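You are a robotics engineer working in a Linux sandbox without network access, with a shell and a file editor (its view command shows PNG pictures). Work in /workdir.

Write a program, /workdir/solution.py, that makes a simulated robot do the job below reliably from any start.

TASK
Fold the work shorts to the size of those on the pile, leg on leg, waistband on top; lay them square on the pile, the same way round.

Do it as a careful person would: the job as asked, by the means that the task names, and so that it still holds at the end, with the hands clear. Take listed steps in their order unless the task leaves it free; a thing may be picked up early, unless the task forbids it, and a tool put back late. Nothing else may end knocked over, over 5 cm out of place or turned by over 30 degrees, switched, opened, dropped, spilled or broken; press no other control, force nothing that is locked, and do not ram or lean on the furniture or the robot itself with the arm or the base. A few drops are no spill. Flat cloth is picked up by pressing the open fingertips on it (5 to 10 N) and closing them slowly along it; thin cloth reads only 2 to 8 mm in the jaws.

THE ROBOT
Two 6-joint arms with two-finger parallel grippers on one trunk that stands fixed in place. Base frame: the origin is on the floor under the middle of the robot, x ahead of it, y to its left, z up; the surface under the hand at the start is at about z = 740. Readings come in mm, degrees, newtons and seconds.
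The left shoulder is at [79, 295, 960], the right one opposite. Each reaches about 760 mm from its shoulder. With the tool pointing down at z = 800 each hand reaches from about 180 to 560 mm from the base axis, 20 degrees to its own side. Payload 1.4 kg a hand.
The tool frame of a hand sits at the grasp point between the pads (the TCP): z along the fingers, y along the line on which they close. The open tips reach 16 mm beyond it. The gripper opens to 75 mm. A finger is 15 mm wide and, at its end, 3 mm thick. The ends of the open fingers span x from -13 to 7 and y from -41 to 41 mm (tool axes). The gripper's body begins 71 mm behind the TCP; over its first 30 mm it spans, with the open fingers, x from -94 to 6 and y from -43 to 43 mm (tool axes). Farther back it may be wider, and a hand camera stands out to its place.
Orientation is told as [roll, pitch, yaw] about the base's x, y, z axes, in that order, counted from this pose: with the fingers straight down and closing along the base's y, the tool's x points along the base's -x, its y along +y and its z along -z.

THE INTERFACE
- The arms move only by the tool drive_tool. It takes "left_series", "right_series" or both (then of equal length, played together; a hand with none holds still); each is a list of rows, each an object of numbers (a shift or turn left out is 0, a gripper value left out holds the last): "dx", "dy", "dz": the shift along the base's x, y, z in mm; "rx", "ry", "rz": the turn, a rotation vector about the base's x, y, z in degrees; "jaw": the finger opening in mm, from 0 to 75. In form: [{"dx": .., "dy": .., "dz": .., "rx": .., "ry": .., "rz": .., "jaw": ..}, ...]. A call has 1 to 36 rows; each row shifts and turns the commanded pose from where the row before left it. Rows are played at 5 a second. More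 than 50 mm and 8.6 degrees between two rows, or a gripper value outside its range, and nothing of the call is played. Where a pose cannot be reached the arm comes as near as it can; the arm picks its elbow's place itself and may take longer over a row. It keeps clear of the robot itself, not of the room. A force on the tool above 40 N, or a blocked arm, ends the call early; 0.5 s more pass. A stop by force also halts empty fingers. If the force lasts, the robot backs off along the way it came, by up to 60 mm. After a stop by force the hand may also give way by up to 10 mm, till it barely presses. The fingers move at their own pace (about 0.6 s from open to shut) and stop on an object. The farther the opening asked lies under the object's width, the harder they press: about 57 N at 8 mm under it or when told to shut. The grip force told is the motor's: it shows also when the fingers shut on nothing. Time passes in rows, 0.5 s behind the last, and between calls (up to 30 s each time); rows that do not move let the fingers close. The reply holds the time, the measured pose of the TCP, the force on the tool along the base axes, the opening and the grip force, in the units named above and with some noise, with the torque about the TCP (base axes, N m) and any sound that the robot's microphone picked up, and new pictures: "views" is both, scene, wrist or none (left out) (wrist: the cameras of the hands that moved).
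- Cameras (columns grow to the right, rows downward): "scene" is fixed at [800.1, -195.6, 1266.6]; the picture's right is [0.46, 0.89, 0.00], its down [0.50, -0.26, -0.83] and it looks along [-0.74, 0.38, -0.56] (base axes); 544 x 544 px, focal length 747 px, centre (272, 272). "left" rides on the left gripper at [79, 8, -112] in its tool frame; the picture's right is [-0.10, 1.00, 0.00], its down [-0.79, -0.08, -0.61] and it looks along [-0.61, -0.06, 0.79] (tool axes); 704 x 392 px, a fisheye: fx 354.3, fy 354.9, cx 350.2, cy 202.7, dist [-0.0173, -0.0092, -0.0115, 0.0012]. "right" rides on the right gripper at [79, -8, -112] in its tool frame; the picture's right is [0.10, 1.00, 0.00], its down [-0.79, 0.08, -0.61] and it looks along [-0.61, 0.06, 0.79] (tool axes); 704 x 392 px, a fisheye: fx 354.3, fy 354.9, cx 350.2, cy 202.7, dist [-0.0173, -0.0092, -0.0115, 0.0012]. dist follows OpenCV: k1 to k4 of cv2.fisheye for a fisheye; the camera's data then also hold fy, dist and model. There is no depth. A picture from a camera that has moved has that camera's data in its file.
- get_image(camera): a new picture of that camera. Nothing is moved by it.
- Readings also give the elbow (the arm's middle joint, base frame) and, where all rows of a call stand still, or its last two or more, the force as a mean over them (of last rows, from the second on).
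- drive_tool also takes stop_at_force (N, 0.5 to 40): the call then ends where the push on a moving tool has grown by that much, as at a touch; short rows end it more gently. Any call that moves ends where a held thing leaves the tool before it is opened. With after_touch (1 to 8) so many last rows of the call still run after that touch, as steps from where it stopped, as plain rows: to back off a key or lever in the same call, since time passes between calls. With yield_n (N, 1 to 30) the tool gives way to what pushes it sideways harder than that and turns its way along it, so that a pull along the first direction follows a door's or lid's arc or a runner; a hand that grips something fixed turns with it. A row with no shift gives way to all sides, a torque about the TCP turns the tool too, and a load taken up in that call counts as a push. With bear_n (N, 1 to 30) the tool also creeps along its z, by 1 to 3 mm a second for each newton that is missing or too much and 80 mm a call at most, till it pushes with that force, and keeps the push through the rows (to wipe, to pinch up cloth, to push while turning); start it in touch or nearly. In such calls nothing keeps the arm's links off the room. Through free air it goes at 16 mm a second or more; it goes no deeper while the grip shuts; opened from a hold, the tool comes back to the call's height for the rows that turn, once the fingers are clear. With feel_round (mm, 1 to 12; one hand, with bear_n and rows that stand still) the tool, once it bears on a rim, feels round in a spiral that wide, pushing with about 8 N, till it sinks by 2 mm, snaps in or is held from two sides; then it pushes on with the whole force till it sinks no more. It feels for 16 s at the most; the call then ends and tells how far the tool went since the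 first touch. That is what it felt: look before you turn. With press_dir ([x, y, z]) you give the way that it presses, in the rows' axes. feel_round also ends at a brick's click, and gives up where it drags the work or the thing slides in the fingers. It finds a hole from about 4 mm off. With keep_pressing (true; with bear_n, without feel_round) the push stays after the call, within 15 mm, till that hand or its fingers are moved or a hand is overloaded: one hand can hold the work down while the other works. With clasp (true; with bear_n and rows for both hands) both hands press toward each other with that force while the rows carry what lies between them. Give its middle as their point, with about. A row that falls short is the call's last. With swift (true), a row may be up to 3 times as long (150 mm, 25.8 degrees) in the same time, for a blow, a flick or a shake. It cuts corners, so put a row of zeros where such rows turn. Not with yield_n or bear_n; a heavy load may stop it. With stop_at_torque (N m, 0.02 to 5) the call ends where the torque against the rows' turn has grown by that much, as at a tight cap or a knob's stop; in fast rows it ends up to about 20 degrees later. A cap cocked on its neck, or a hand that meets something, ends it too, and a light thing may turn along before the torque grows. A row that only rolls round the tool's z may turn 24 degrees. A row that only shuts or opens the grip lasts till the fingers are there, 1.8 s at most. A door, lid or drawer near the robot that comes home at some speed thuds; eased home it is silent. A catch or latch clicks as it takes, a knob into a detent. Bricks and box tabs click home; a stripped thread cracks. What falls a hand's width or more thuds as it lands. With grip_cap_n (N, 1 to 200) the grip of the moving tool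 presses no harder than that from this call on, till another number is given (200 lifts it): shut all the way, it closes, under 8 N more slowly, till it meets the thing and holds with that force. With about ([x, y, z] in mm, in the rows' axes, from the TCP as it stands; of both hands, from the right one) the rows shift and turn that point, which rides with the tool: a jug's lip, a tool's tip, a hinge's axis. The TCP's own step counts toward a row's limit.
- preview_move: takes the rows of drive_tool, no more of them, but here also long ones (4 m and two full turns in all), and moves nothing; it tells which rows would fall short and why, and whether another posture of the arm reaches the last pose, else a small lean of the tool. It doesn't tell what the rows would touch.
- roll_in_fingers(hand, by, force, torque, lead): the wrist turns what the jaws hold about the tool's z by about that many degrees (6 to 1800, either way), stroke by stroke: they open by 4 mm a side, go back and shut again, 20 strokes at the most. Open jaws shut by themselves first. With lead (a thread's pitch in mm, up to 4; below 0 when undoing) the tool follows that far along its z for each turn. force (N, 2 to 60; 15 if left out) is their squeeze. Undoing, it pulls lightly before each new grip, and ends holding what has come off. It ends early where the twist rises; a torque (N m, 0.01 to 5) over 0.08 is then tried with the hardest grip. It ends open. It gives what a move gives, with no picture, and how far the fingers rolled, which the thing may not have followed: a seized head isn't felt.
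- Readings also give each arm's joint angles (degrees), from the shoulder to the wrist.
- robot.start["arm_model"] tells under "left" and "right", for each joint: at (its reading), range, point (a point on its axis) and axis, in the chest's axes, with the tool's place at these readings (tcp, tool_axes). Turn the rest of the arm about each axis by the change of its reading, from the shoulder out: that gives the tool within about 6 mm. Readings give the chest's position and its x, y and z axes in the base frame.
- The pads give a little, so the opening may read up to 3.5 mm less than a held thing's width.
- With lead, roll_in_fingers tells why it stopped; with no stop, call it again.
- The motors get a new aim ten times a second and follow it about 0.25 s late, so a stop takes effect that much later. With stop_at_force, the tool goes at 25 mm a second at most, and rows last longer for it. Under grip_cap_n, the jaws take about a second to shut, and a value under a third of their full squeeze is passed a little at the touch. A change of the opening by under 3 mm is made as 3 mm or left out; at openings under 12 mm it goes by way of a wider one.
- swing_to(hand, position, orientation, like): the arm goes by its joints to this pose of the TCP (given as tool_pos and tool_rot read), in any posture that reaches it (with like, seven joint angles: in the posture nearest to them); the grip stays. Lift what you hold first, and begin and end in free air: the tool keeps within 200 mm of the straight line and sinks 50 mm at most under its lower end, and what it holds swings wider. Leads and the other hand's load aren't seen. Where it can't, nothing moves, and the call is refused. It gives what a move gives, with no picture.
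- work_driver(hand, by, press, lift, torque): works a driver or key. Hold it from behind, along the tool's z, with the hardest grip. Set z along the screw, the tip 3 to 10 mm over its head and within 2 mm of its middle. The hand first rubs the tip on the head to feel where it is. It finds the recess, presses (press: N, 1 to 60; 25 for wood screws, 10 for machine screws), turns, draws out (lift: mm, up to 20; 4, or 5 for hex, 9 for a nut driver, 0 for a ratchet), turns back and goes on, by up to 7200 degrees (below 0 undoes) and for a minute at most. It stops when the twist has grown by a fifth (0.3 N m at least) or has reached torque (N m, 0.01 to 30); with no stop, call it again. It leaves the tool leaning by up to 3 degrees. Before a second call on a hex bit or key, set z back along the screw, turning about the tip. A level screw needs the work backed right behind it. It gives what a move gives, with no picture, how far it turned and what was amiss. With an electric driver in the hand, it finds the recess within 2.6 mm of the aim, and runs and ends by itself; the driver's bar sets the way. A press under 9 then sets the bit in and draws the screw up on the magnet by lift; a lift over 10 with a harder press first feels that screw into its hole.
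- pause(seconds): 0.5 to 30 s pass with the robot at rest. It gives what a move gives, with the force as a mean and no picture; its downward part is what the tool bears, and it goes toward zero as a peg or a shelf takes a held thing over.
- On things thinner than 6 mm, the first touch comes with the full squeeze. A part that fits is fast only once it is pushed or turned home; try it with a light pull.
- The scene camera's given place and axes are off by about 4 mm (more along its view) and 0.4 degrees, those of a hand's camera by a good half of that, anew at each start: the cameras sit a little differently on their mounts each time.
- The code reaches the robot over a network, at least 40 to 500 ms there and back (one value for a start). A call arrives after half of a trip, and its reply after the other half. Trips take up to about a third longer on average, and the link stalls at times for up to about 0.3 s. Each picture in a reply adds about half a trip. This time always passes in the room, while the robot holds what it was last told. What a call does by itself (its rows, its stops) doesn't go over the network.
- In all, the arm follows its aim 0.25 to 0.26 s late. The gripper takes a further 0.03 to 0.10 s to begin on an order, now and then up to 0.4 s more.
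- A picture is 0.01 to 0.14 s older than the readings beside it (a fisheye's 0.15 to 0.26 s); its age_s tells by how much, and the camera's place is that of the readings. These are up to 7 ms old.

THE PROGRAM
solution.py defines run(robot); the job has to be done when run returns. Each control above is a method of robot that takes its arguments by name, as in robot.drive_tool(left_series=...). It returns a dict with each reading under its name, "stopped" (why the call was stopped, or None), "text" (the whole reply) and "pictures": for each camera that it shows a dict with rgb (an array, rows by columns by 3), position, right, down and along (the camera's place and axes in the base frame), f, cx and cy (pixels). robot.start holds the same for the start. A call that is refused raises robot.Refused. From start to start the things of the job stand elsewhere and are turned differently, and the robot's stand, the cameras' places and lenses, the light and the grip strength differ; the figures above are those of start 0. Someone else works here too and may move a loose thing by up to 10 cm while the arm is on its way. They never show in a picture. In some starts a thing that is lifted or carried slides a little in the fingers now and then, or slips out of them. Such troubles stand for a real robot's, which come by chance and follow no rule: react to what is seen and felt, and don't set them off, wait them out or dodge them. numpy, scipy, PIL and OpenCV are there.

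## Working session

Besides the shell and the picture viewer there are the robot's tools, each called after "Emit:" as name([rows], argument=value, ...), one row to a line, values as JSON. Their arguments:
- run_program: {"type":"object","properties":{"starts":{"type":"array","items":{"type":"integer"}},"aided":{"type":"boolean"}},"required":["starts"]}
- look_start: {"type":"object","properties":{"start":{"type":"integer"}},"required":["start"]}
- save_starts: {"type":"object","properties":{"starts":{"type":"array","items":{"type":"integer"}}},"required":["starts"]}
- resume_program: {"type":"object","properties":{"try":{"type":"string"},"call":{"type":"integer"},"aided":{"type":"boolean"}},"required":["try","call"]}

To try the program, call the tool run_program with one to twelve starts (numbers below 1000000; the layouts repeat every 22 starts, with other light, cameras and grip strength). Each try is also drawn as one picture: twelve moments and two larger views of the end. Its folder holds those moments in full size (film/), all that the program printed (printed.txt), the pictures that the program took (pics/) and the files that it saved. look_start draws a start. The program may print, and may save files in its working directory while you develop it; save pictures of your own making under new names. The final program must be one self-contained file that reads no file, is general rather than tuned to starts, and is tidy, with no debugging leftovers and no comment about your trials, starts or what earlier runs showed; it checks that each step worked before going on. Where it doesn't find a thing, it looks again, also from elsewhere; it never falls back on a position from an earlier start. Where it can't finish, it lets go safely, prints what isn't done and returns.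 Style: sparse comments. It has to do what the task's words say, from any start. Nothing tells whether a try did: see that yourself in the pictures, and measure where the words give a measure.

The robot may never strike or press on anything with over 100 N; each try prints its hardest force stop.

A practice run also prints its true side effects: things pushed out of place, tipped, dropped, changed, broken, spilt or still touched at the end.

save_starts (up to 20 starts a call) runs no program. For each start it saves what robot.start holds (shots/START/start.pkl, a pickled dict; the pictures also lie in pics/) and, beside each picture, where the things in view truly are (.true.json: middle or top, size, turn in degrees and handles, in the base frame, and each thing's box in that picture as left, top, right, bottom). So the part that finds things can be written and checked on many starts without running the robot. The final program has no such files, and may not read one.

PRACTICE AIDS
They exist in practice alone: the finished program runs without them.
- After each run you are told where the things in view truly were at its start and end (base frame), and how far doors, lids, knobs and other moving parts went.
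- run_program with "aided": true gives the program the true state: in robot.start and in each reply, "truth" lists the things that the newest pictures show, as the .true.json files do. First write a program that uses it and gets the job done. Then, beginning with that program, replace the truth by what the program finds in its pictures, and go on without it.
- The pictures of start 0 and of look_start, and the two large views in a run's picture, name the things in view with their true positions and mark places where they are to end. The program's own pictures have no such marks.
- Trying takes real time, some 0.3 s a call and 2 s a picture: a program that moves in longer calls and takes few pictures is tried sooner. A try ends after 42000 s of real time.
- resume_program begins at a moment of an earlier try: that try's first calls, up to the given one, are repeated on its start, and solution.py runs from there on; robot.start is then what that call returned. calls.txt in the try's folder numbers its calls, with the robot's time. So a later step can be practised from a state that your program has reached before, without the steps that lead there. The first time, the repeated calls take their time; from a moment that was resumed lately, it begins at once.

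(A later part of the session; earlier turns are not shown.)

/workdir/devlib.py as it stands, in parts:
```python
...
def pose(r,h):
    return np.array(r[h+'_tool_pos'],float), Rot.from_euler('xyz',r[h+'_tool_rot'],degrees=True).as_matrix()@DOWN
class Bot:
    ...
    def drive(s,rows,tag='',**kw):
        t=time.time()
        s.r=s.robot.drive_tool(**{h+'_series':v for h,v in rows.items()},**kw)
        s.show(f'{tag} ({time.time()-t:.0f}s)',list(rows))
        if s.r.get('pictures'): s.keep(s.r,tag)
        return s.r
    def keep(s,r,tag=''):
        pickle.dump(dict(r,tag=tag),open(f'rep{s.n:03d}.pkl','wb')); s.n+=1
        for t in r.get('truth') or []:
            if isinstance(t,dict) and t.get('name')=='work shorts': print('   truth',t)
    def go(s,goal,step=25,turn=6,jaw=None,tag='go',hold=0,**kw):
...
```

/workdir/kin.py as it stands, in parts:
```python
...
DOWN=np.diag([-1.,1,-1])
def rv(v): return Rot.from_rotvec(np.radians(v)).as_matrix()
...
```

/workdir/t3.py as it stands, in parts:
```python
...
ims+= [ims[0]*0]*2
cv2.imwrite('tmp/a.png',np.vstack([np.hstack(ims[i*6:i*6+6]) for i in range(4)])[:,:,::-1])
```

```bash
cd /workdir; ls runs/003_start0 runs/003_start0/*/; cat runs/003_start0/calls.txt; grep -v -e truth -e '^right' -e '^chest' -e elbow runs/003_start0/printed.txt | cut -c1-400
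```

```text
runs/003_start0:
calls.txt
film
film.png
pics
printed.txt
rep000.pkl
rep001.pkl
rep002.pkl
rep003.pkl
rep004.pkl
rep005.pkl
rep006.pkl
rep007.pkl
solution.py

runs/003_start0/film/:
00_0s.png
01_4s.png
02_4s.png
03_13s.png
04_13s.png
05_17s.png
06_17s.png
07_20s.png
08_20s.png
09_23s.png
10_23s.png
11_23s.png

runs/003_start0/pics/:
000_left.json
000_left.png
000_right.json
000_right.png
000_scene.json
000_scene.png
001_left.json
001_left.png
001_right.json
001_right.png
001_scene.json
001_scene.png
004_left.json
004_left.png
004_right.json
004_right.png
009_left.json
009_left.png
009_scene.json
009_scene.png
010_right.json
010_right.png
011_left.json
011_left.png
011_scene.json
011_scene.png
012_right.json
012_right.png
013_left.json
013_left.png
013_scene.json
013_scene.png
014_right.json
014_right.png
1 4.0 s drive_tool
2 5.3 s drive_tool
3 6.4 s drive_tool
4 8.4 s drive_tool
5 12.8 s drive_tool
6 15.6 s drive_tool
7 16.4 s drive_tool
8 17.4 s drive_tool
9 17.5 s get_image
10 19.9 s drive_tool
11 20.0 s get_image
12 22.8 s drive_tool
13 23.0 s get_image
/workdir/runs/003_start0 True ['Refused', 'start']
[{'name': 'work shorts', 'centre': [428.0, 80.0, 743.0], 'corners': [[190.0, 397.0, 747.0], [190.0, -237.0, 746.0], [670.0, -118.0, 747.0], [669.0, 275.0, 751.0]], 'top_z': 758.0, 'own_corners': [[190.0, 397.0, 747.0], [190.0, -237.0, 746.0], [670.0, -118.0, 747.0], [669.0, 275.0, 751.0]], 'lies_open': 1.0, 'neck': [670.0, 80.0, 742.0]}, {'name': 'folded work shorts', 'centre': [331.0, -448.0, 764
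go (4s) t 4.0 None 
    r [293.8, -436.5, 980.3] [-0.1, 0.9, -0.3] F[-3.4, 3.2, -2.1] w75.1 g0.1 cmd[ 300. -440.  980.] 
    l [249.5, 349.7, 850.0] [0.5, 0.9, 0.2] F[3.2, -0.8, -0.1] w75.1 g0.0 cmd[250. 350. 850.]
t: 4.0
left_tool_pos: [249.5, 349.7, 850.0]
left_tool_rot: [0.5, 0.9, 0.2]
left_contact_force: [3.2, -0.8, -0.1]
left_mean force: [3.38, 0.11, -0.06]
left_ft_torque: [0.05, 0.02, 0.01]
left_width: 75.1
left_finger_force: 0.0
left_joint angles: [-11.6, 1.8, 0.0, 134.1, 44.8, 90.7, -11.4]
left joints allow a turn about the tool's z of: [110.0, -140.0]
still (1s) t 5.3 None 
    l [249.6, 349.7, 850.0] [0.5, 0.8, 0.1] F[3.1, -0.3, 0.3] w75.1 g0.0 cmd[250. 350. 850.] 
    r [293.9, -436.5, 980.2] [0.0, 0.9, -0.2] F[-3.5, 2.9, -2.0] w75.1 g0.1 cmd[ 300. -440.  980.]
still (1s) t 6.4 None 
    l [249.6, 349.7, 850.0] [0.5, 0.8, 0.1] F[3.7, -1.1, 0.4] w75.1 g0.0 cmd[250. 350. 850.] 
    r [293.9, -436.5, 980.3] [0.0, 0.9, -0.2] F[-4.2, 2.5, -2.8] w75.1 g0.1 cmd[ 300. -440.  980.]
go (2s) t 8.4 None 
    r [224.2, -437.1, 905.8] [0.2, 13.9, -0.4] F[1.5, 2.1, 2.0] w75.1 g0.0 cmd[ 220. -440.  900.] 
    l [253.0, 350.4, 794.0] [0.8, -0.5, 0.1] F[0.9, -0.3, 2.2] w75.1 g0.0 cmd[250. 350. 790.]
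go (2s) t 12.8 None 
    r [296.5, -59.6, 851.4] [0.6, -18.7, 88.4] F[-3.5, -3.2, -0.4] w75.1 g0.0 cmd[300. -50. 850.]
touch (5s) t 15.6 None 
    l [251.9, 350.3, 759.0] [0.7, -0.1, 0.1] F[0.7, -1.2, 2.9] w75.1 g0.0 cmd[250. 350. 745.]
t: 15.6
left_tool_pos: [251.9, 350.3, 759.0]
left_tool_rot: [0.7, -0.1, 0.1]
left_contact_force: [0.7, -1.2, 2.9]
left_ft_torque: [0.0, 0.05, 0.03]
left_width: 75.1
left_finger_force: 0.0
left_joint angles: [-11.6, 18.1, 0.0, 142.5, 19.1, 90.7, -11.5]
left hand out of reach, approached as far as the arm can: row 11 (row 11: the arm would meet the robot's body; short by 4.0 mm and 0.0 degrees)
left joints allow a turn about the tool's z of: [100.0, -100.0]
bear (4s) t 16.4 None 
    l [251.9, 350.3, 759.0] [0.7, -0.1, 0.1] F[-0.3, -0.7, 3.4] w75.1 g0.0 cmd[250. 350. 745.]
t: 16.4
left_tool_pos: [251.9, 350.3, 759.0]
left_tool_rot: [0.7, -0.1, 0.1]
left_contact_force: [-0.3, -0.7, 3.4]
left_ft_torque: [-0.03, 0.08, 0.02]
left_width: 75.1
left_finger_force: 0.0
left_joint angles: [-11.6, 18.1, 0.0, 142.5, 19.1, 90.7, -11.5]
left hand out of reach, approached as far as the arm can: row 1 (row 1: the arm would meet the robot's body; short by 0.0 mm and 0.0 degrees)
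left joints allow a turn about the tool's z of: [100.0, -100.0]
pinch (5s) t 17.4 None 
    l [252.1, 349.6, 758.8] [0.2, -0.2, 0.1] F[-0.2, -1.5, 4.6] w68.9 g0.2 cmd[250. 350. 745.]
t: 17.4
left_tool_pos: [252.1, 349.6, 758.8]
left_tool_rot: [0.2, -0.2, 0.1]
left_contact_force: [-0.2, -1.5, 4.6]
left_ft_torque: [-0.04, 0.06, 0.05]
left_width: 68.9
left_finger_force: 0.2
left_joint angles: [-11.8, 18.2, 0.0, 142.5, 19.0, 90.2, -11.6]
left hand out of reach, approached as far as the arm can: row 1 (row 1: the arm would meet the robot's body; short by 0.0 mm and 0.0 degrees)
left joints allow a turn about the tool's z of: [100.0, -100.0]
go (5s) t 19.9 None 
    l [242.2, 331.9, 839.3] [-0.1, 1.2, -0.4] F[-0.2, 0.8, -2.4] w68.9 g0.0 cmd[250. 330. 850.]
go (2s) t 22.8 None 
    l [244.9, 252.3, 938.8] [0.0, 1.3, -0.5] F[-0.4, 1.0, -2.8] w68.9 g0.1 cmd[250. 250. 950.]
```

View /workdir/runs/003_start0/film.png

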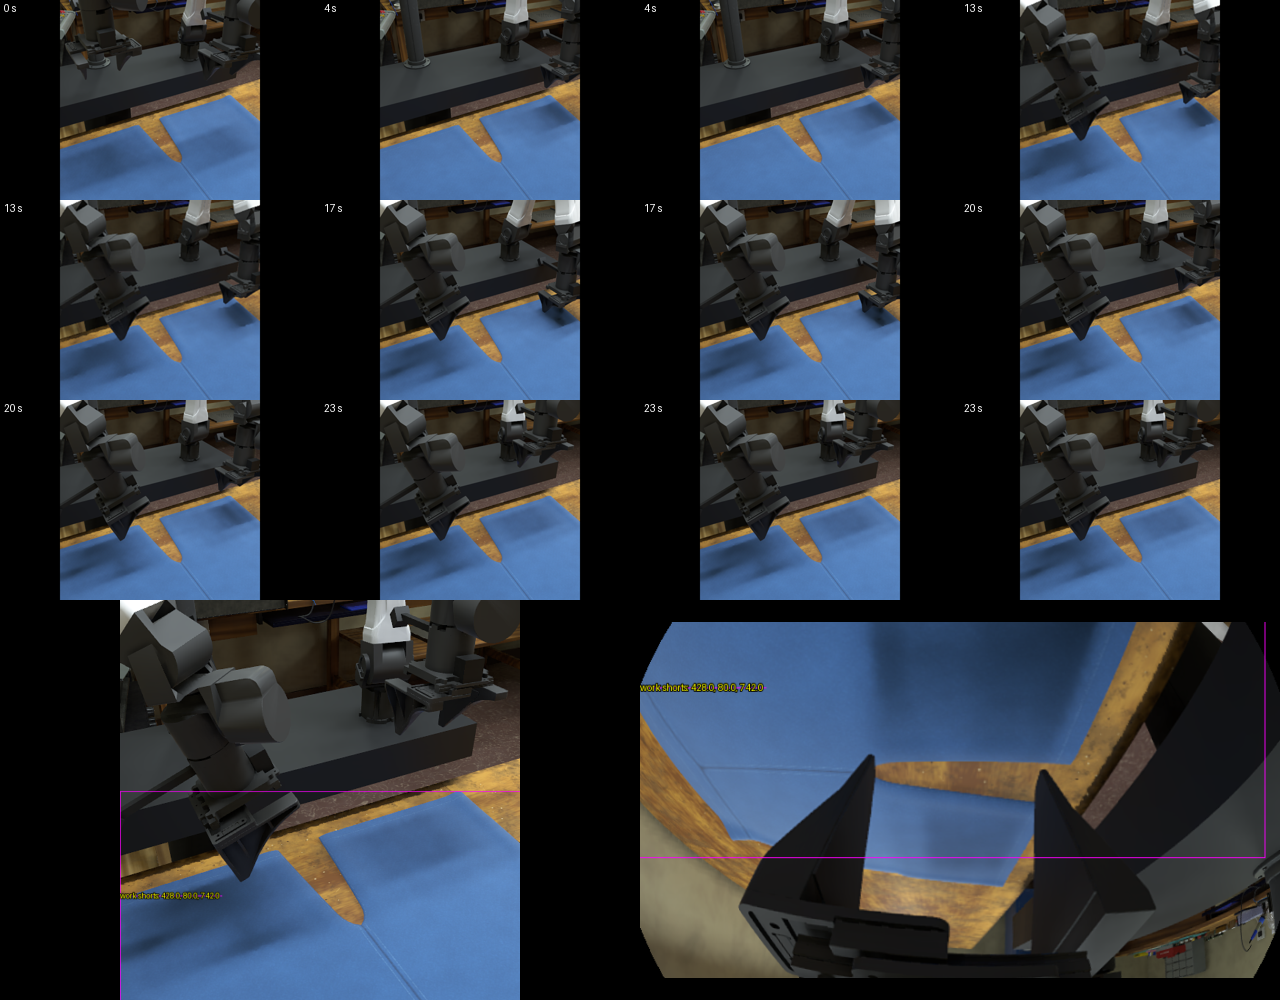

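```bash
cd /workdir; cat > exp.py <<'E'
import re
def run(robot):
    b=Bot(robot)
    b.go({'right':([330,-50,870],rv([20,0,0])@rv([0,0,90])@DOWN),'left':([350,350,850],DOWN)},hold=2)
    first=True
    for yaw in (0,45,90,-90):
      for tilt in (0,20,35):
        for z in (755,850):
            v=np.degrees(Rot.from_matrix(rv([0,tilt,0])@rv([0,0,yaw])).as_rotvec())
            rows=[dict(dz=z-850,rx=v[0],ry=v[1],rz=v[2])]+[{'dx':-10}]*25
            r=robot.preview_move(left_series=rows)
            if first: print(r); first=False
            m=re.search(r'row (\d+): ([^;]*)',r['text'])
            print(yaw,tilt,z,(350-10*(int(m[1])-2),m[2]) if m else r['text'][:100])
    b.go({'left':([280,340,790],DOWN)})
    b.go({'left':([280,340,745],DOWN)},step=4,stop_at_force=6,tag='touch')
    print(b.r['text'])
    b.drive({'left':[{'dx':0}]*5},'bear',bear_n=7)
    print(b.r['text'])
    b.drive({'left':[{'jaw':j} for j in np.linspace(70,0,12)]+[{'dx':0}]*2},'pinch',bear_n=7,views='both')
    print(b.r['text'])
    b.keep(robot.get_image(camera='right'))
    b.cmd['left']=pose(b.r,'left')
    b.go({'left':([280,330,850],DOWN)},step=15,views='both',hold=2)
    b.keep(robot.get_image(camera='right'))
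    b.go({'left':([280,250,970],DOWN)},step=15,views='both',hold=2)
    b.keep(robot.get_image(camera='right'))
E
cat kin.py devlib.py exp.py > solution.py
cat > sheet.py <<'E'
import sys,glob,cv2,numpy as np,os
d=sys.argv[1]; pats=sys.argv[2:] or ['*']
if d=='last': d=sorted(glob.glob('runs/*'),key=os.path.getmtime)[-1]
elif d.isdigit(): d=glob.glob(f'runs/{int(d):03d}_*')[0]
fs=sorted(set(f for p in pats for f in glob.glob(f'{d}/pics/{p}.png')))
Hh=int(os.environ.get('H',280)); W=int(os.environ.get('W',1600))
rows=[[]]
for f in fs:
    im=cv2.imread(f); im=cv2.resize(im,(im.shape[1]*Hh//im.shape[0],Hh),interpolation=cv2.INTER_AREA)
    if 'scene' not in f: im=im[::-1,::-1].copy()
    cv2.putText(im,os.path.basename(f)[:-4],(5,15),0,.5,(0,255,255),1)
    if sum(i.shape[1] for i in rows[-1])+im.shape[1]>W: rows.append([])
    rows[-1].append(im)
rows=[np.hstack(r) for r in rows]; w=max(r.shape[1] for r in rows)
cv2.imwrite('tmp/a.png',np.vstack([np.pad(r,((0,0),(0,w-r.shape[1]),(0,0))) for r in rows]))
print(d,len(fs))
E
```

```text
(no output)
```

Emit:
run_program(starts=[0], aided=true)

```text
start 0: the program ran to its end; ended at 26 s after 34 calls; force stops 0; side effects: work shorts is still touched; picture: runs/004_start0/film.png
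truly, at the start (base frame, mm): work shorts middle [428.0, 80.0, 743.0], its own corners (two of the hem, then the upper outer ends) [[190.0, 397.0, 747.0], [190.0, -237.0, 746.0], [670.0, -118.0, 747.0], [669.0, 275.0, 751.0]], the middle of its top edge [670.0, 80.0, 742.0], 100% lying open; folded work shorts middle [331.0, -448.0, 764.0], turned -99.0 degrees; folded work shorts middle [338.0, -442.0, 748.0], turned -102.0 degrees
truly, at the end (base frame, mm): work shorts middle [404.0, 93.0, 779.0], its own corners (two of the hem, then the upper outer ends) [[222.0, 308.0, 914.0], [194.0, -228.0, 743.0], [655.0, -68.0, 745.0], [577.0, 317.0, 749.0]], the middle of its top edge [633.0, 130.0, 742.0], 79% lying open; folded work shorts middle [331.0, -448.0, 764.0], turned -99.0 degrees; folded work shorts middle [338.0, -442.0, 748.0], turned -102.0 degrees
79.9, 317.0, 1203.9]
right_tool_pos: [329.5, -47.3, 879.7]
right_tool_rot: [-0.7, -20.1, 90.0]
right_contact_force: [-0.9, 0.5, -0.2]
right_mean force: [-0.16, 0.09, -0.06]
right_ft_torque: [0.01, 0.0, -0.02]
right_width: 75.1
right_finger_force: 0.0
right_joint angles: [41.5, 18.3, 0.0, 105.9, 41.7, 75.6, -46.6]
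right_elbow: [137.2, -232.0, 1211.2]
left joints allow a turn about the tool's z of: [110.0, -130.0]
chest position: [0.0, 0.1, 960.0]
chest axes: [[1.0, 0.0, 0.0001], [0.0, 1.0, 0.0002], [-0.0001, -0.0002, 1.0]]
   truth {'name': 'work shorts', 'centre': [421.0, 95.0, 743.0], 'corners': [[216.0, 392.0, 742.0], [195.0, -230.0, 745.0], [656.0, -105.0, 745.0], [662.0, 284.0, 750.0]], 'top_z': 775.0, 'own_corners': [[216.0, 392.0, 742.0], [195.0, -230.0, 745.0], [656.0, -105.0, 745.0], [662.0, 284.0, 750.0]], 'lies_open': 0.97, 'neck': [658.0, 92.0, 742.0]}
go (14s) t 22.4 None 
    l [274.2, 328.9, 836.4] [-0.7, 0.9, -0.4] F[-0.8, 0.1, -3.4] w3.6 g54.8 cmd[280. 330. 850.]
   truth {'name': 'work shorts', 'centre': [412.0, 104.0, 752.0], 'corners': [[210.0, 382.0, 810.0], [196.0, -228.0, 745.0], [651.0, -89.0, 745.0], [642.0, 306.0, 750.0]], 'top_z': 849.0, 'own_corners': [[214.0, 385.0, 796.0], [196.0, -228.0, 745.0], [651.0, -89.0, 745.0], [642.0, 306.0, 750.0]], 'lies_open': 0.93, 'neck': [647.0, 110.0, 742.0]}
   truth {'name': 'work shorts', 'centre': [412.0, 104.0, 752.0], 'corners': [[211.0, 382.0, 810.0], [196.0, -228.0, 745.0], [651.0, -89.0, 745.0], [642.0, 306.0, 750.0]], 'top_z': 849.0, 'own_corners': [[215.0, 385.0, 796.0], [196.0, -228.0, 745.0], [651.0, -89.0, 745.0], [642.0, 306.0, 750.0]], 'lies_open': 0.93, 'neck': [647.0, 110.0, 742.0]}
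go (16s) t 25.5 None 
    l [276.7, 252.0, 954.2] [0.2, 1.5, -0.5] F[0.4, 0.7, -3.3] w3.6 g55.3 cmd[280. 250. 970.]
   truth {'name': 'work shorts', 'centre': [404.0, 93.0, 779.0], 'corners': [[206.0, 292.0, 950.0], [194.0, -228.0, 743.0], [655.0, -68.0, 745.0], [577.0, 317.0, 749.0]], 'top_z': 967.0, 'own_corners': [[223.0, 309.0, 914.0], [194.0, -228.0, 743.0], [655.0, -68.0, 745.0], [577.0, 317.0, 749.0]], 'lies_open': 0.79, 'neck': [633.0, 130.0, 742.0]}
   truth {'name': 'work shorts', 'centre': [404.0, 93.0, 779.0], 'corners': [[212.0, 300.0, 940.0], [194.0, -228.0, 743.0], [655.0, -68.0, 745.0], [577.0, 317.0, 749.0]], 'top_z': 967.0, 'own_corners': [[223.0, 309.0, 914.0], [194.0, -228.0, 743.0], [655.0, -68.0, 745.0], [577.0, 317.0, 749.0]], 'lies_open': 0.79, 'neck': [633.0, 130.0, 742.0]}
```

```bash
cd /workdir; d=$(ls -dt runs/*|head -1); grep -v -e truth -e '^right' -e '^chest' -e elbow -e '^left_' -e 'allow' $d/printed.txt | cut -c1-500; python3 sheet.py last '0[1-9]*' '00[1-9]*'
```

```text
go (2s) t 4.2 None 
    r [329.6, -47.7, 879.4] [-0.6, -20.0, 89.8] F[0.1, 1.3, 2.2] w75.1 g0.1 cmd[330. -50. 870.] 
    l [352.4, 349.5, 856.9] [0.7, -0.9, 0.4] F[-0.2, -1.1, 1.9] w75.1 g0.0 cmd[350. 350. 850.]
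0 0 755 (210, "the arm would meet the robot's body")
0 0 850 (190, "the arm would meet the robot's body")
0 20 755 (160, "the arm would meet the robot's body")
0 20 850 (180, "the arm would meet the robot's body")
0 35 755 (150, "the arm would meet the robot's body")
0 35 850 (180, "the arm would meet the robot's body")
45 0 755 (210, "the arm would meet the robot's body")
45 0 850 (210, "the arm would meet the robot's body")
45 20 755 (200, "the arm would meet the robot's body")
45 20 850 (200, "the arm would meet the robot's body")
45 35 755 (190, "the arm would meet the robot's body")
45 35 850 (200, "the arm would meet the robot's body")
90 0 755 (230, "the arm would meet the robot's body")
90 0 850 (210, "the arm would meet the robot's body")
90 20 755 (210, "the arm would meet the robot's body")
90 20 850 (210, "the arm would meet the robot's body")
90 35 755 (200, "the arm would meet the robot's body")
90 35 850 (210, "the arm would meet the robot's body")
-90 0 755 (230, "the arm would meet the robot's body")
-90 0 850 (210, "the arm would meet the robot's body")
-90 20 755 (210, "the arm would meet the robot's body")
-90 20 850 (210, "the arm would meet the robot's body")
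-90 35 755 (200, "the arm would meet the robot's body")
-90 35 850 (210, "the arm would meet the robot's body")
go (1s) t 7.0 None 
    l [270.1, 338.3, 788.4] [0.1, 3.1, 0.4] F[3.3, -0.3, -1.9] w75.1 g0.1 cmd[280. 340. 790.]
touch (7s) t 9.9 stopped in row 12 (left hand): the force on the tool changed by as much as was asked; the commanded pose now lies on the row's line, as far along as the tool got 
    l [282.6, 340.2, 758.4] [0.6, -0.2, 0.4] F[0.7, -1.5, 3.8] w75.1 g0.0 cmd[280. 340. 745.]
t: 9.9
stopped in row 12 (left hand): the force on the tool changed by as much as was asked; the commanded pose now lies on the row's line, as far along as the tool got
bear (10s) t 11.5 None 
    l [282.6, 340.0, 758.5] [0.6, -0.2, 0.3] F[-1.3, -0.8, 8.7] w75.1 g0.1 cmd[280. 340. 745.]
t: 11.5
pinch (60s) t 19.9 None 
    l [283.7, 337.8, 758.3] [-0.2, -0.5, 0.3] F[-0.1, -0.7, 9.7] w7.6 g8.1 cmd[280. 340. 745.]
t: 19.9
go (14s) t 22.4 None 
    l [274.2, 328.9, 836.4] [-0.7, 0.9, -0.4] F[-0.8, 0.1, -3.4] w3.6 g54.8 cmd[280. 330. 850.]
go (16s) t 25.5 None 
    l [276.7, 252.0, 954.2] [0.2, 1.5, -0.5] F[0.4, 0.7, -3.3] w3.6 g55.3 cmd[280. 250. 970.]
runs/004_start0 9
```

View /workdir/tmp/a.png

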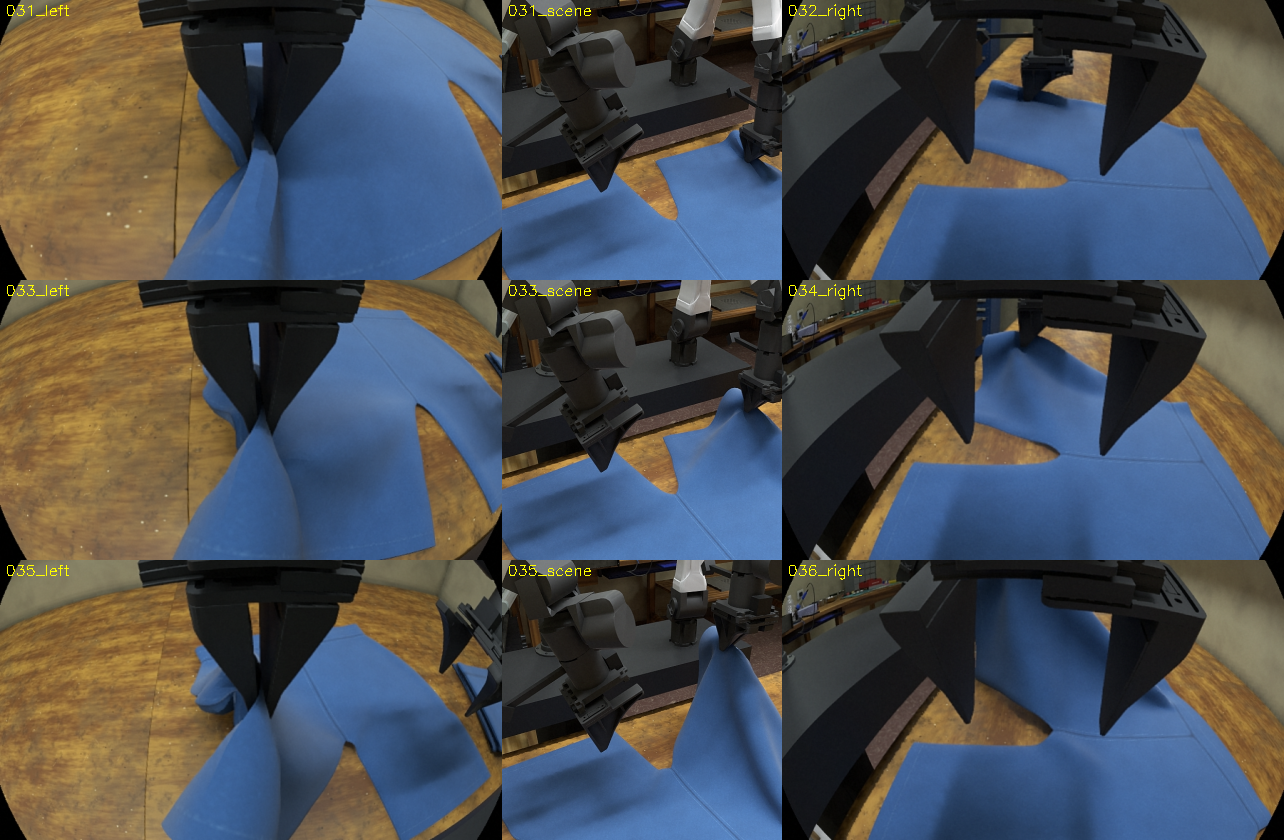

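```bash
cd /workdir; cat > devlib.py <<'E'
import time, pickle, os, re
np.set_printoptions(precision=1,suppress=True,linewidth=200)
H=('left','right')
def pose(r,h):
    return np.array(r[h+'_tool_pos'],float), Rot.from_euler('xyz',r[h+'_tool_rot'],degrees=True).as_matrix()@DOWN
def ori(yaw=0,rx=0,ry=0): return rv([rx,ry,0])@rv([0,0,yaw])@DOWN
def which(): return int(re.search(r'start(\d+)',os.getcwd())[1])
class Bot:
    def __init__(s,robot):
        s.robot=robot; s.r=robot.start; s.n=0; s.log=[]; s.t0=time.time(); s.truth=None; s.pile=None
        s.cmd={h:pose(s.r,h) for h in H}; s.exact={h:s.r['t']==0 for h in H}
        s.keep(s.r,'start')
    def show(s,tag,hs=H):
        r=s.r
        print(tag,'t',r['t'],f'real {time.time()-s.t0:.0f}',(r['stopped'] or '')[:90],*[f"\n    {h[0]} {r[h+'_tool_pos']} {r[h+'_tool_rot']} F{r[h+'_contact_force']} w{r[h+'_width']} g{r[h+'_finger_force']} cmd{s.cmd[h][0]}" for h in hs],flush=True)
        for l in r['text'].split('\n'):
            if 'reach' in l or 'sound' in l: print('    !!',l[:220])
    def drive(s,rows,tag='',**kw):
        s.r=s.robot.drive_tool(**{h+'_series':v for h,v in rows.items()},**kw)
        if s.r['stopped'] or 'bear_n' in kw or 'out of reach' in s.r['text']:
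            for h in rows: s.cmd[h]=(pose(s.r,h)[0],pose(s.r,h)[1] if 'out of reach' in s.r['text'] else s.cmd[h][1]); s.exact[h]=False
        s.show(tag,list(rows))
        s.log.append(dict({k:v for k,v in s.r.items() if k!='pictures'},cmd=dict(s.cmd),exact=dict(s.exact),rows=rows,kw=kw,tag=tag)); pickle.dump(s.log,open('log.pkl','wb'))
        if s.r.get('pictures'): s.keep(s.r,tag)
        return s.r
    def keep(s,r,tag=''):
        pickle.dump(dict(r,tag=tag),open(f'rep{s.n:03d}.pkl','wb')); s.n+=1
        for t in r.get('truth') or []:
            if t.get('name')=='work shorts': s.truth=t; print('   T',np.int32(t['own_corners']).tolist(),'neck',np.int32(t['neck']),'top',t['top_z'],'open',t['lies_open'])
            elif t['centre'][2]>756: s.pile=t
    def look(s,tag='look'): return s.drive({h:[{'dx':0}] for h in H},tag,views='both')
    def go(s,*goals,step=25,turn=6,jaw=None,tag='go',hold=0,**kw):
        hs=[h for h in H if any(h in g for g in goals) or kw.get('views')]
        rows={h:[] for h in hs}
        for goal in goals:
            goal={h:goal.get(h,s.cmd[h]) for h in hs}
            d={h:(np.array(p,float)-s.cmd[h][0],np.degrees(Rot.from_matrix(R@s.cmd[h][1].T).as_rotvec())) for h,(p,R) in goal.items()}
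            n=int(max(1,*[np.ceil(max(np.linalg.norm(a)/step,np.linalg.norm(b)/turn)) for a,b in d.values()]))
            for h,(a,b) in d.items():
                row=dict(zip(('dx','dy','dz','rx','ry','rz'),map(float,np.r_[a,b]/n)))
                if jaw is not None and h in jaw: row['jaw']=jaw[h]
                rows[h]+=[row]*n
                s.cmd[h]=(np.array(goal[h][0],float),goal[h][1])
        for h in hs: rows[h]+=[{'dx':0}]*hold
        n=len(rows[hs[0]])
        for i in range(0,n,36):
            k=dict(kw)
            if i+36<n: k.pop('views',None)
            s.drive({h:rows[h][i:i+36] for h in hs},tag,**k)
        return s.r
    def pinch(s,hs,n=12,w=75,**kw):
        return s.drive({h:[{'jaw':float(j),'dz':-.05} for j in np.linspace(w,0,n+1)[1:]]+[{'dx':0}]*3 for h in hs},'pinch',**kw)
E
cat > exp.py <<'E'
def run(robot):
    b=Bot(robot); k=which()
    x0=b.truth['own_corners'][0][0]; cy=b.truth['neck'][1]
    if k==0:
        x=x0+250; v=272
        R=ori(0,-45)
        b.go({'right':([300,-330,950],ori(45,10,-10)),'left':([x,cy+v+30,810],R)},jaw={'left':45},views='both')
        b.go({'left':([x,cy+v+20,755],R)},step=10,views='both')
        b.go({'left':([x,cy+v-40,755],R)},step=10,views='both')
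        b.drive({'left':[{'jaw':float(j),'dz':-2} for j in np.linspace(45,0,7)[1:]]+[{'dx':0}]*3},'close')
        b.cmd['left'][0][2]-=12
        V=v-30
        def arc(a): return {'left':([x,cy+V*np.cos(np.radians(a)),760+.8*V*np.sin(np.radians(a))],ori(0,-45+min(a,90)*.5-max(a-120,0)*.4,-20*np.sin(np.radians(min(a,90)))))}
        for a0 in (0,45,90,135):
            b.go(*[arc(a0+a) for a in (15,30,45)],step=25,views='both')
        b.go({'left':b.cmd['left']},jaw={'left':60},hold=2)
        b.go({'left':(b.cmd['left'][0]+[0,-20,80],b.cmd['left'][1])},{'left':([300,100,980],ori())},views='both')
    if k==6:
        Rl=ori(0,0,-25); Rr=ori()
        def at(dy,z,t=0): return {'left':([x0+400,cy+dy,z-2],ori(0,0,-25-t)),'right':([x0+130,cy+dy,z],ori(0,t*.9,-t*.5))}
        b.go(at(0,800),views='both')
        b.go(at(0,730),step=10,views='both')
        b.pinch(H,views='both')
        b.go(at(-50,900,8),step=20,views='both')
        b.go(at(-150,1090,25),step=20,views='both')
        b.go(at(-100,1040,25),at(0,900,25),step=20,views='both')
        b.go(at(130,775,20),step=20,views='both')
        b.go(dict(b.cmd),jaw={h:60 for h in H},hold=2)
        b.go(at(130,880,25),{'left':([300,250,980],ori()),'right':([300,-100,980],ori())},views='both')
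E
cat kin.py devlib.py exp.py > solution.py
```

```text
(no output)
```

Emit:
run_program(starts=[0,6], aided=true)

```text
start 0: the program ran to its end; ended at 23 s after 10 calls; force stops 1, the hardest at 40 N; side effects: none; picture: runs/005_start0/film.png
truly, at the start (base frame, mm): work shorts middle [428.0, 80.0, 743.0], its own corners (two of the hem, then the upper outer ends) [[190.0, 397.0, 747.0], [190.0, -237.0, 746.0], [670.0, -118.0, 747.0], [669.0, 275.0, 751.0]], the middle of its top edge [670.0, 80.0, 742.0], 100% lying open; folded work shorts middle [331.0, -448.0, 764.0], turned -99.0 degrees; folded work shorts middle [338.0, -442.0, 748.0], turned -102.0 degrees
truly, at the end (base frame, mm): work shorts middle [428.0, 80.0, 742.0], its own corners (two of the hem, then the upper outer ends) [[191.0, 398.0, 743.0], [190.0, -238.0, 745.0], [670.0, -119.0, 745.0], [669.0, 276.0, 750.0]], the middle of its top edge [670.0, 80.0, 742.0], 100% lying open; folded work shorts middle [331.0, -448.0, 764.0], turned -99.0 degrees; folded work shorts middle [338.0, -442.0, 748.0], turned -102.0 degrees
F[2.4, 2.1, 1.2] w75.1 g0.1 cmd[ 300. -330.  950.]
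   T [[190, 397, 747], [190, -237, 746], [670, -118, 747], [669, 275, 751]] neck [670  80 742] top 758.0 open 1.0
go t 6.5 real 9  
    l [451.1, 339.9, 771.5] [-42.1, -2.9, 1.4] F[3.6, 11.7, 10.2] w44.8 g0.0 cmd[440. 312. 755.] 
    r [300.2, -330.5, 954.7] [-0.4, -13.6, 44.7] F[2.3, 0.8, 2.2] w75.1 g0.2 cmd[ 300. -330.  950.]
   T [[190, 397, 746], [190, -237, 746], [670, -118, 747], [669, 275, 751]] neck [670  80 742] top 758.0 open 1.0
close t 7.5 real 14 stopped in row 2 (left hand): the force on the tool passed its limit at 40 N (the readings 
    l [448.1, 324.9, 769.0] [-43.8, -2.3, 1.0] F[-1.9, -2.6, 1.6] w37.3 g0.1 cmd[448.1 324.9 769. ]
go t 9.8 real 23  
    l [442.0, 257.4, 905.8] [-21.9, -16.1, 1.7] F[5.0, 0.7, 1.2] w37.3 g0.1 cmd[440.  251.1 896.9] 
    r [300.2, -330.3, 954.8] [-0.4, -13.5, 44.7] F[0.1, -0.4, 0.0] w75.1 g0.1 cmd[ 300. -330.  950.]
   T [[191, 398, 743], [190, -238, 745], [670, -119, 745], [669, 276, 750]] neck [670  80 742] top 757.0 open 1.0
go t 12.3 real 25  
    l [443.4, 84.6, 969.0] [0.7, -23.4, -2.1] F[-4.8, 4.1, -1.8] w37.3 g0.1 cmd[440.   80.  953.6] 
    r [300.2, -330.3, 954.8] [-0.4, -13.5, 44.7] F[0.0, -0.2, 0.1] w75.1 g0.1 cmd[ 300. -330.  950.]
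   T [[191, 398, 743], [190, -238, 745], [670, -119, 745], [669, 276, 750]] neck [670  80 742] top 757.0 open 1.0
go t 14.8 real 28  
    l [441.1, -74.5, 913.9] [-1.8, -22.8, -0.6] F[-5.2, 4.9, -2.0] w37.3 g0.0 cmd[440.  -91.1 896.9] 
    r [300.2, -330.3, 954.8] [-0.4, -13.5, 44.7] F[0.0, 0.6, 0.5] w75.1 g0.0 cmd[ 300. -330.  950.]
   T [[191, 398, 743], [190, -238, 745], [670, -119, 745], [669, 276, 750]] neck [670  80 742] top 757.0 open 1.0
go t 17.3 real 30  
    l [441.2, -150.9, 784.9] [-21.2, -22.6, 3.9] F[0.3, -0.6, 0.9] w37.3 g0.1 cmd[ 440. -162.  760.] 
    r [300.2, -330.3, 954.8] [-0.4, -13.5, 44.7] F[0.3, 0.1, 1.2] w75.1 g0.0 cmd[ 300. -330.  950.]
   T [[191, 398, 743], [190, -238, 745], [670, -119, 745], [669, 276, 750]] neck [670  80 742] top 757.0 open 1.0
go t 18.8 real 31  
    l [444.3, -156.4, 786.9] [-23.0, -23.3, 4.4] F[-0.3, -0.3, 1.6] w60.3 g0.1 cmd[ 440. -162.  760.]
go t 22.9 real 34  
    l [309.4, 97.6, 988.9] [1.4, -3.4, -0.3] F[3.5, -2.6, 1.6] w60.3 g0.1 cmd[300. 100. 980.] 
    r [300.2, -330.3, 954.8] [-0.4, -13.5, 44.7] F[-0.5, 0.3, 0.7] w75.1 g0.1 cmd[ 300. -330.  950.]
   T [[191, 398, 743], [190, -238, 745], [670, -119, 745], [669, 276, 750]] neck [670  80 742] top 757.0 open 1.0

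start 6: the program ran to its end; ended at 26 s after 9 calls; force stops 0; side effects: none; picture: runs/005_start6/film.png
truly, at the start (base frame, mm): work shorts middle [428.0, 80.0, 743.0], its own corners (two of the hem, then the upper outer ends) [[190.0, 397.0, 747.0], [190.0, -237.0, 746.0], [670.0, -118.0, 747.0], [669.0, 275.0, 751.0]], the middle of its top edge [670.0, 80.0, 742.0], 100% lying open; folded work shorts middle [320.0, -429.0, 764.0], turned -90.0 degrees; folded work shorts middle [326.0, -423.0, 748.0], turned -93.0 degrees
truly, at the end (base frame, mm): work shorts middle [426.0, 106.0, 747.0], its own corners (two of the hem, then the upper outer ends) [[148.0, 271.0, 742.0], [255.0, -176.0, 747.0], [692.0, 34.0, 746.0], [627.0, 215.0, 749.0]], the middle of its top edge [646.0, 119.0, 751.0], 68% lying open
[321.2, 53.8, 840.3] [5.2, -3.4, -0.7] F[4.3, 5.1, -1.7] w2.0 g48.7 cmd[321.2  53.8 840.3]
    !! right hand out of reach, approached as far as the arm can: row 7 (row 7: the arm would meet the other arm; short by 5.0 mm and 0.0 degrees)
   T [[145, 282, 744], [183, -190, 742], [666, -100, 748], [625, 239, 751]] neck [650  63 741] top 834.0 open 0.84
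go t 17.6 real 102  
    l [586.3, 38.7, 844.8] [1.6, -29.5, -0.8] F[-2.2, 0.9, -3.3] w2.0 g54.0 cmd[586.3  38.7 844.8] 
    r [321.1, 51.7, 842.6] [5.1, -3.3, -0.8] F[4.0, 5.9, -0.9] w2.0 g48.6 cmd[321.1  51.7 842.6]
    !! right hand out of reach, approached as far as the arm can: row 1 (row 1: the arm would meet the other arm; short by 15.0 mm and 1.0 degrees)
   T [[147, 278, 744], [183, -189, 742], [666, -99, 748], [628, 228, 751]] neck [649  60 741] top 840.0 open 0.82
go t 19.2 real 111  
    l [584.5, 33.6, 854.4] [2.2, -30.5, -0.8] F[-1.0, 0.3, -2.3] w2.0 g53.7 cmd[584.5  33.6 854.4] 
    r [321.2, 48.3, 850.0] [5.6, -3.6, -1.1] F[3.1, 4.5, -0.6] w2.0 g48.9 cmd[321.2  48.3 850. ]
    !! right hand out of reach, approached as far as the arm can: row 1 (row 1: the arm would meet the other arm; short by 12.0 mm and 1.0 degrees)
   T [[149, 271, 744], [182, -189, 743], [666, -99, 749], [629, 220, 750]] neck [646  52 741] top 850.0 open 0.81
go t 22.2 real 132  
    l [585.4, 179.5, 799.8] [-0.2, -42.3, 1.6] F[6.3, -1.4, -1.6] w2.0 g53.9 cmd[585.4 179.5 799.8] 
    r [314.6, 180.1, 793.9] [15.5, -8.7, -0.1] F[-4.8, -7.6, 0.7] w2.0 g48.4 cmd[314.6 180.1 793.9]
    !! left hand out of reach, approached as far as the arm can: row 9 (row 9: the arm would meet the other arm; short by 12.0 mm and 1.0 degrees)
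   T [[148, 271, 742], [255, -176, 748], [692, 36, 748], [627, 215, 750]] neck [646 118 753] top 802.0 open 0.68
go t 24.5 real 145  
    l [593.1, 178.0, 806.9] [-1.2, -44.7, 2.0] F[5.7, -1.6, -1.7] w59.8 g0.1 cmd[585.4 179.5 799.8] 
    r [316.1, 184.7, 794.8] [16.4, -9.1, -0.5] F[-4.4, -7.4, 0.5] w60.5 g0.0 cmd[314.6 180.1 793.9]
go t 25.5 real 148  
    l [595.4, 183.8, 826.8] [-1.2, -46.5, 1.8] F[5.8, -2.7, -2.0] w59.8 g0.0 cmd[595.4 183.8 826.8] 
    r [317.0, 190.9, 801.3] [17.5, -9.7, -0.4] F[-3.8, -6.1, 0.4] w60.5 g0.1 cmd[317.  190.9 801.3]
    !! right hand out of reach, approached as far as the arm can: row 1 (row 1: the arm would meet the other arm; short by 19.0 mm and 2.0 degrees)
   T [[148, 271, 742], [255, -176, 747], [692, 34, 746], [627, 215, 749]] neck [646 119 751] top 777.0 open 0.68
```

```bash
cd /workdir; ls runs; H=200 W=1850 python3 sheet.py 5 '0[1-9]*' '00[1-9]*'
```

```text
003_start0
004_start0
005_start0
005_start6
runs/005_start6 24
```

View /workdir/tmp/a.png

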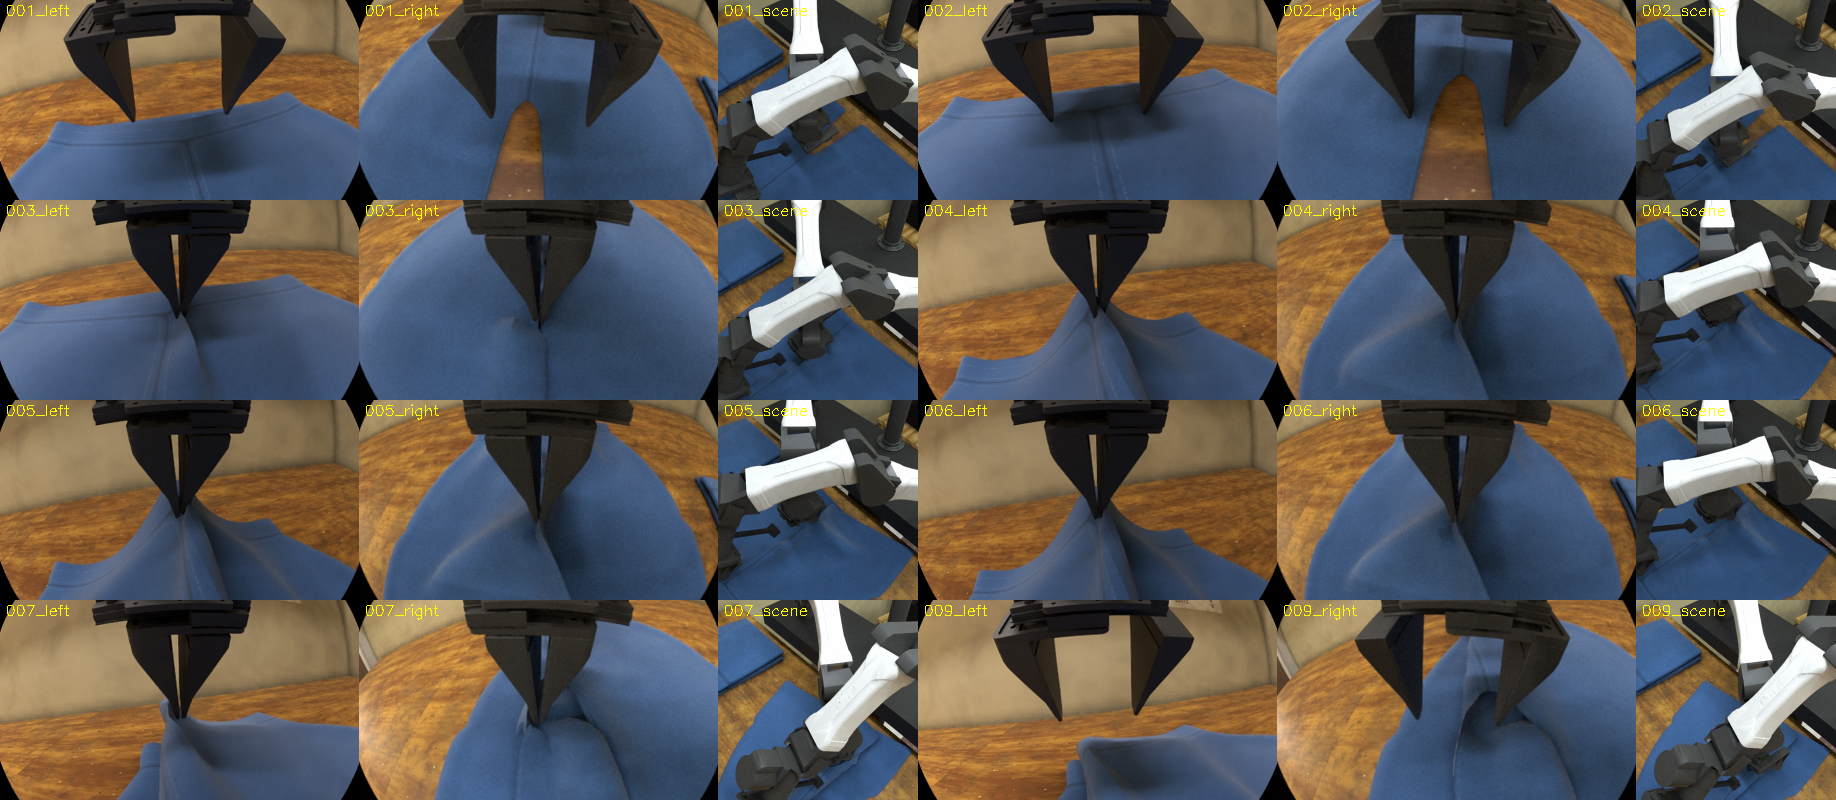

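```bash
cd /workdir; cat >> devlib.py <<'E'
import builtins
def print(*a,**k):
    with open('out.txt','a') as f: builtins.print(*a,file=f)
E
cat > exp.py <<'E'
def run(robot):
    b=Bot(robot); k=which()
    x0=b.truth['own_corners'][0][0]; cy=b.truth['neck'][1]
    if k in (0,22):
        u,v=(260,268) if k==0 else (150,298)
        x=x0+u; V=v-20
        b.go({'right':([300,-400,950],ori(60,15,-10)),'left':([x,cy+V,800],ori())})
        b.go({'left':([x,cy+V,725],ori())},step=10,views='both')
        b.pinch(['left'],views='both')
        def arc(a): return {'left':([x,cy+V*np.cos(np.radians(a)),760+.75*V*np.sin(np.radians(a))],ori(0,-max(a-120,0)*.3,-25*np.sin(np.radians(min(a,90)))))}
        for a0 in (0,45,90,135):
            b.go(*[arc(a0+a) for a in (15,30,45)],step=25,views='both')
        b.go({'left':b.cmd['left']},jaw={'left':60},hold=2)
        b.go({'left':(b.cmd['left'][0]+[0,-20,80],b.cmd['left'][1])},{'left':([300,100,980],ori())},views='both')
    if k==12:
        x=x0+225
        def at(dy,z,t=0): return {'left':([x,cy+dy,z],ori(0,0,-t))}
        b.go({'right':([300,-400,950],ori(60,15,-10)),**at(0,800)})
        b.go(at(0,725),step=10,views='both')
        b.pinch(['left'],views='both')
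        b.go(at(0,900,5),step=20,views='both')
        b.go(at(0,1130,35),step=20,views='both')
        b.go(at(30,1040,25),at(150,900,10),step=20,views='both')
        b.go(at(300,775,0),step=20,views='both')
        b.go(dict(b.cmd),jaw={h:60 for h in H},hold=2)
        b.go(at(300,880),{'left':([300,250,980],ori())},views='both')
    if k==6:
        c0=np.array([x0+238,cy]); c1=np.array([540,130.])
        pts={'left':np.array([60,170.]),'right':np.array([-178,-90.])}
        def at(s,z):
            a=90*s; c=c0+(c1-c0)*np.sin(s*np.pi/2); g={}
            for h in H:
                p=c+rv([0,0,a])[:2,:2]@pts[h]
                d=p-[60,300 if h=='left' else -300]; r=np.linalg.norm(d); t=max(0,(r-470)/4.)
                g[h]=([*p,z],ori(a-(0 if h=='left' else 90),t*d[1]/r,-t*d[0]/r))
            return g
        b.go(at(0,800))
        b.go(at(0,730),step=10,views='both')
        for s0 in (0,.25,.5,.75):
            b.go(*[at(s0+s,730) for s in (.083,.167,.25)],step=20,views='both')
        b.go(at(1,850),{'left':([300,250,980],ori()),'right':([300,-100,980],ori())},views='both')
E
cat kin.py devlib.py exp.py > solution.py
cat > sheet.py <<'E'
import sys,glob,cv2,numpy as np,os
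ds=sys.argv[1].split(','); pats=sys.argv[2:] or ['0[1-9]*','00[1-9]*']
Hh=int(os.environ.get('H',200)); W=int(os.environ.get('W',1850))
rows=[]
for d in ds:
    n,s=d.split(':'); d=sorted(glob.glob(f'runs/{int(n):03d}_*start{s}' if n else f'runs/*start{s}'))[-1]
    fs=sorted(set(f for p in pats for f in glob.glob(f'{d}/pics/{p}.png')))
    rows.append([])
    for f in fs:
        im=cv2.imread(f); im=cv2.resize(im,(im.shape[1]*Hh//im.shape[0],Hh),interpolation=cv2.INTER_AREA)
        if 'scene' not in f: im=im[::-1,::-1].copy()
        cv2.putText(im,s+' '+os.path.basename(f)[:-4],(5,15),0,.5,(0,255,255),1)
        if sum(i.shape[1] for i in rows[-1])+im.shape[1]>W: rows.append([])
        rows[-1].append(im)
rows=[np.hstack(r) for r in rows if r]; w=max(r.shape[1] for r in rows)
cv2.imwrite(os.environ.get('O','tmp/a.png'),np.vstack([np.pad(r,((0,0),(0,w-r.shape[1]),(0,0))) for r in rows]))
E
```

```text
(no output)
```

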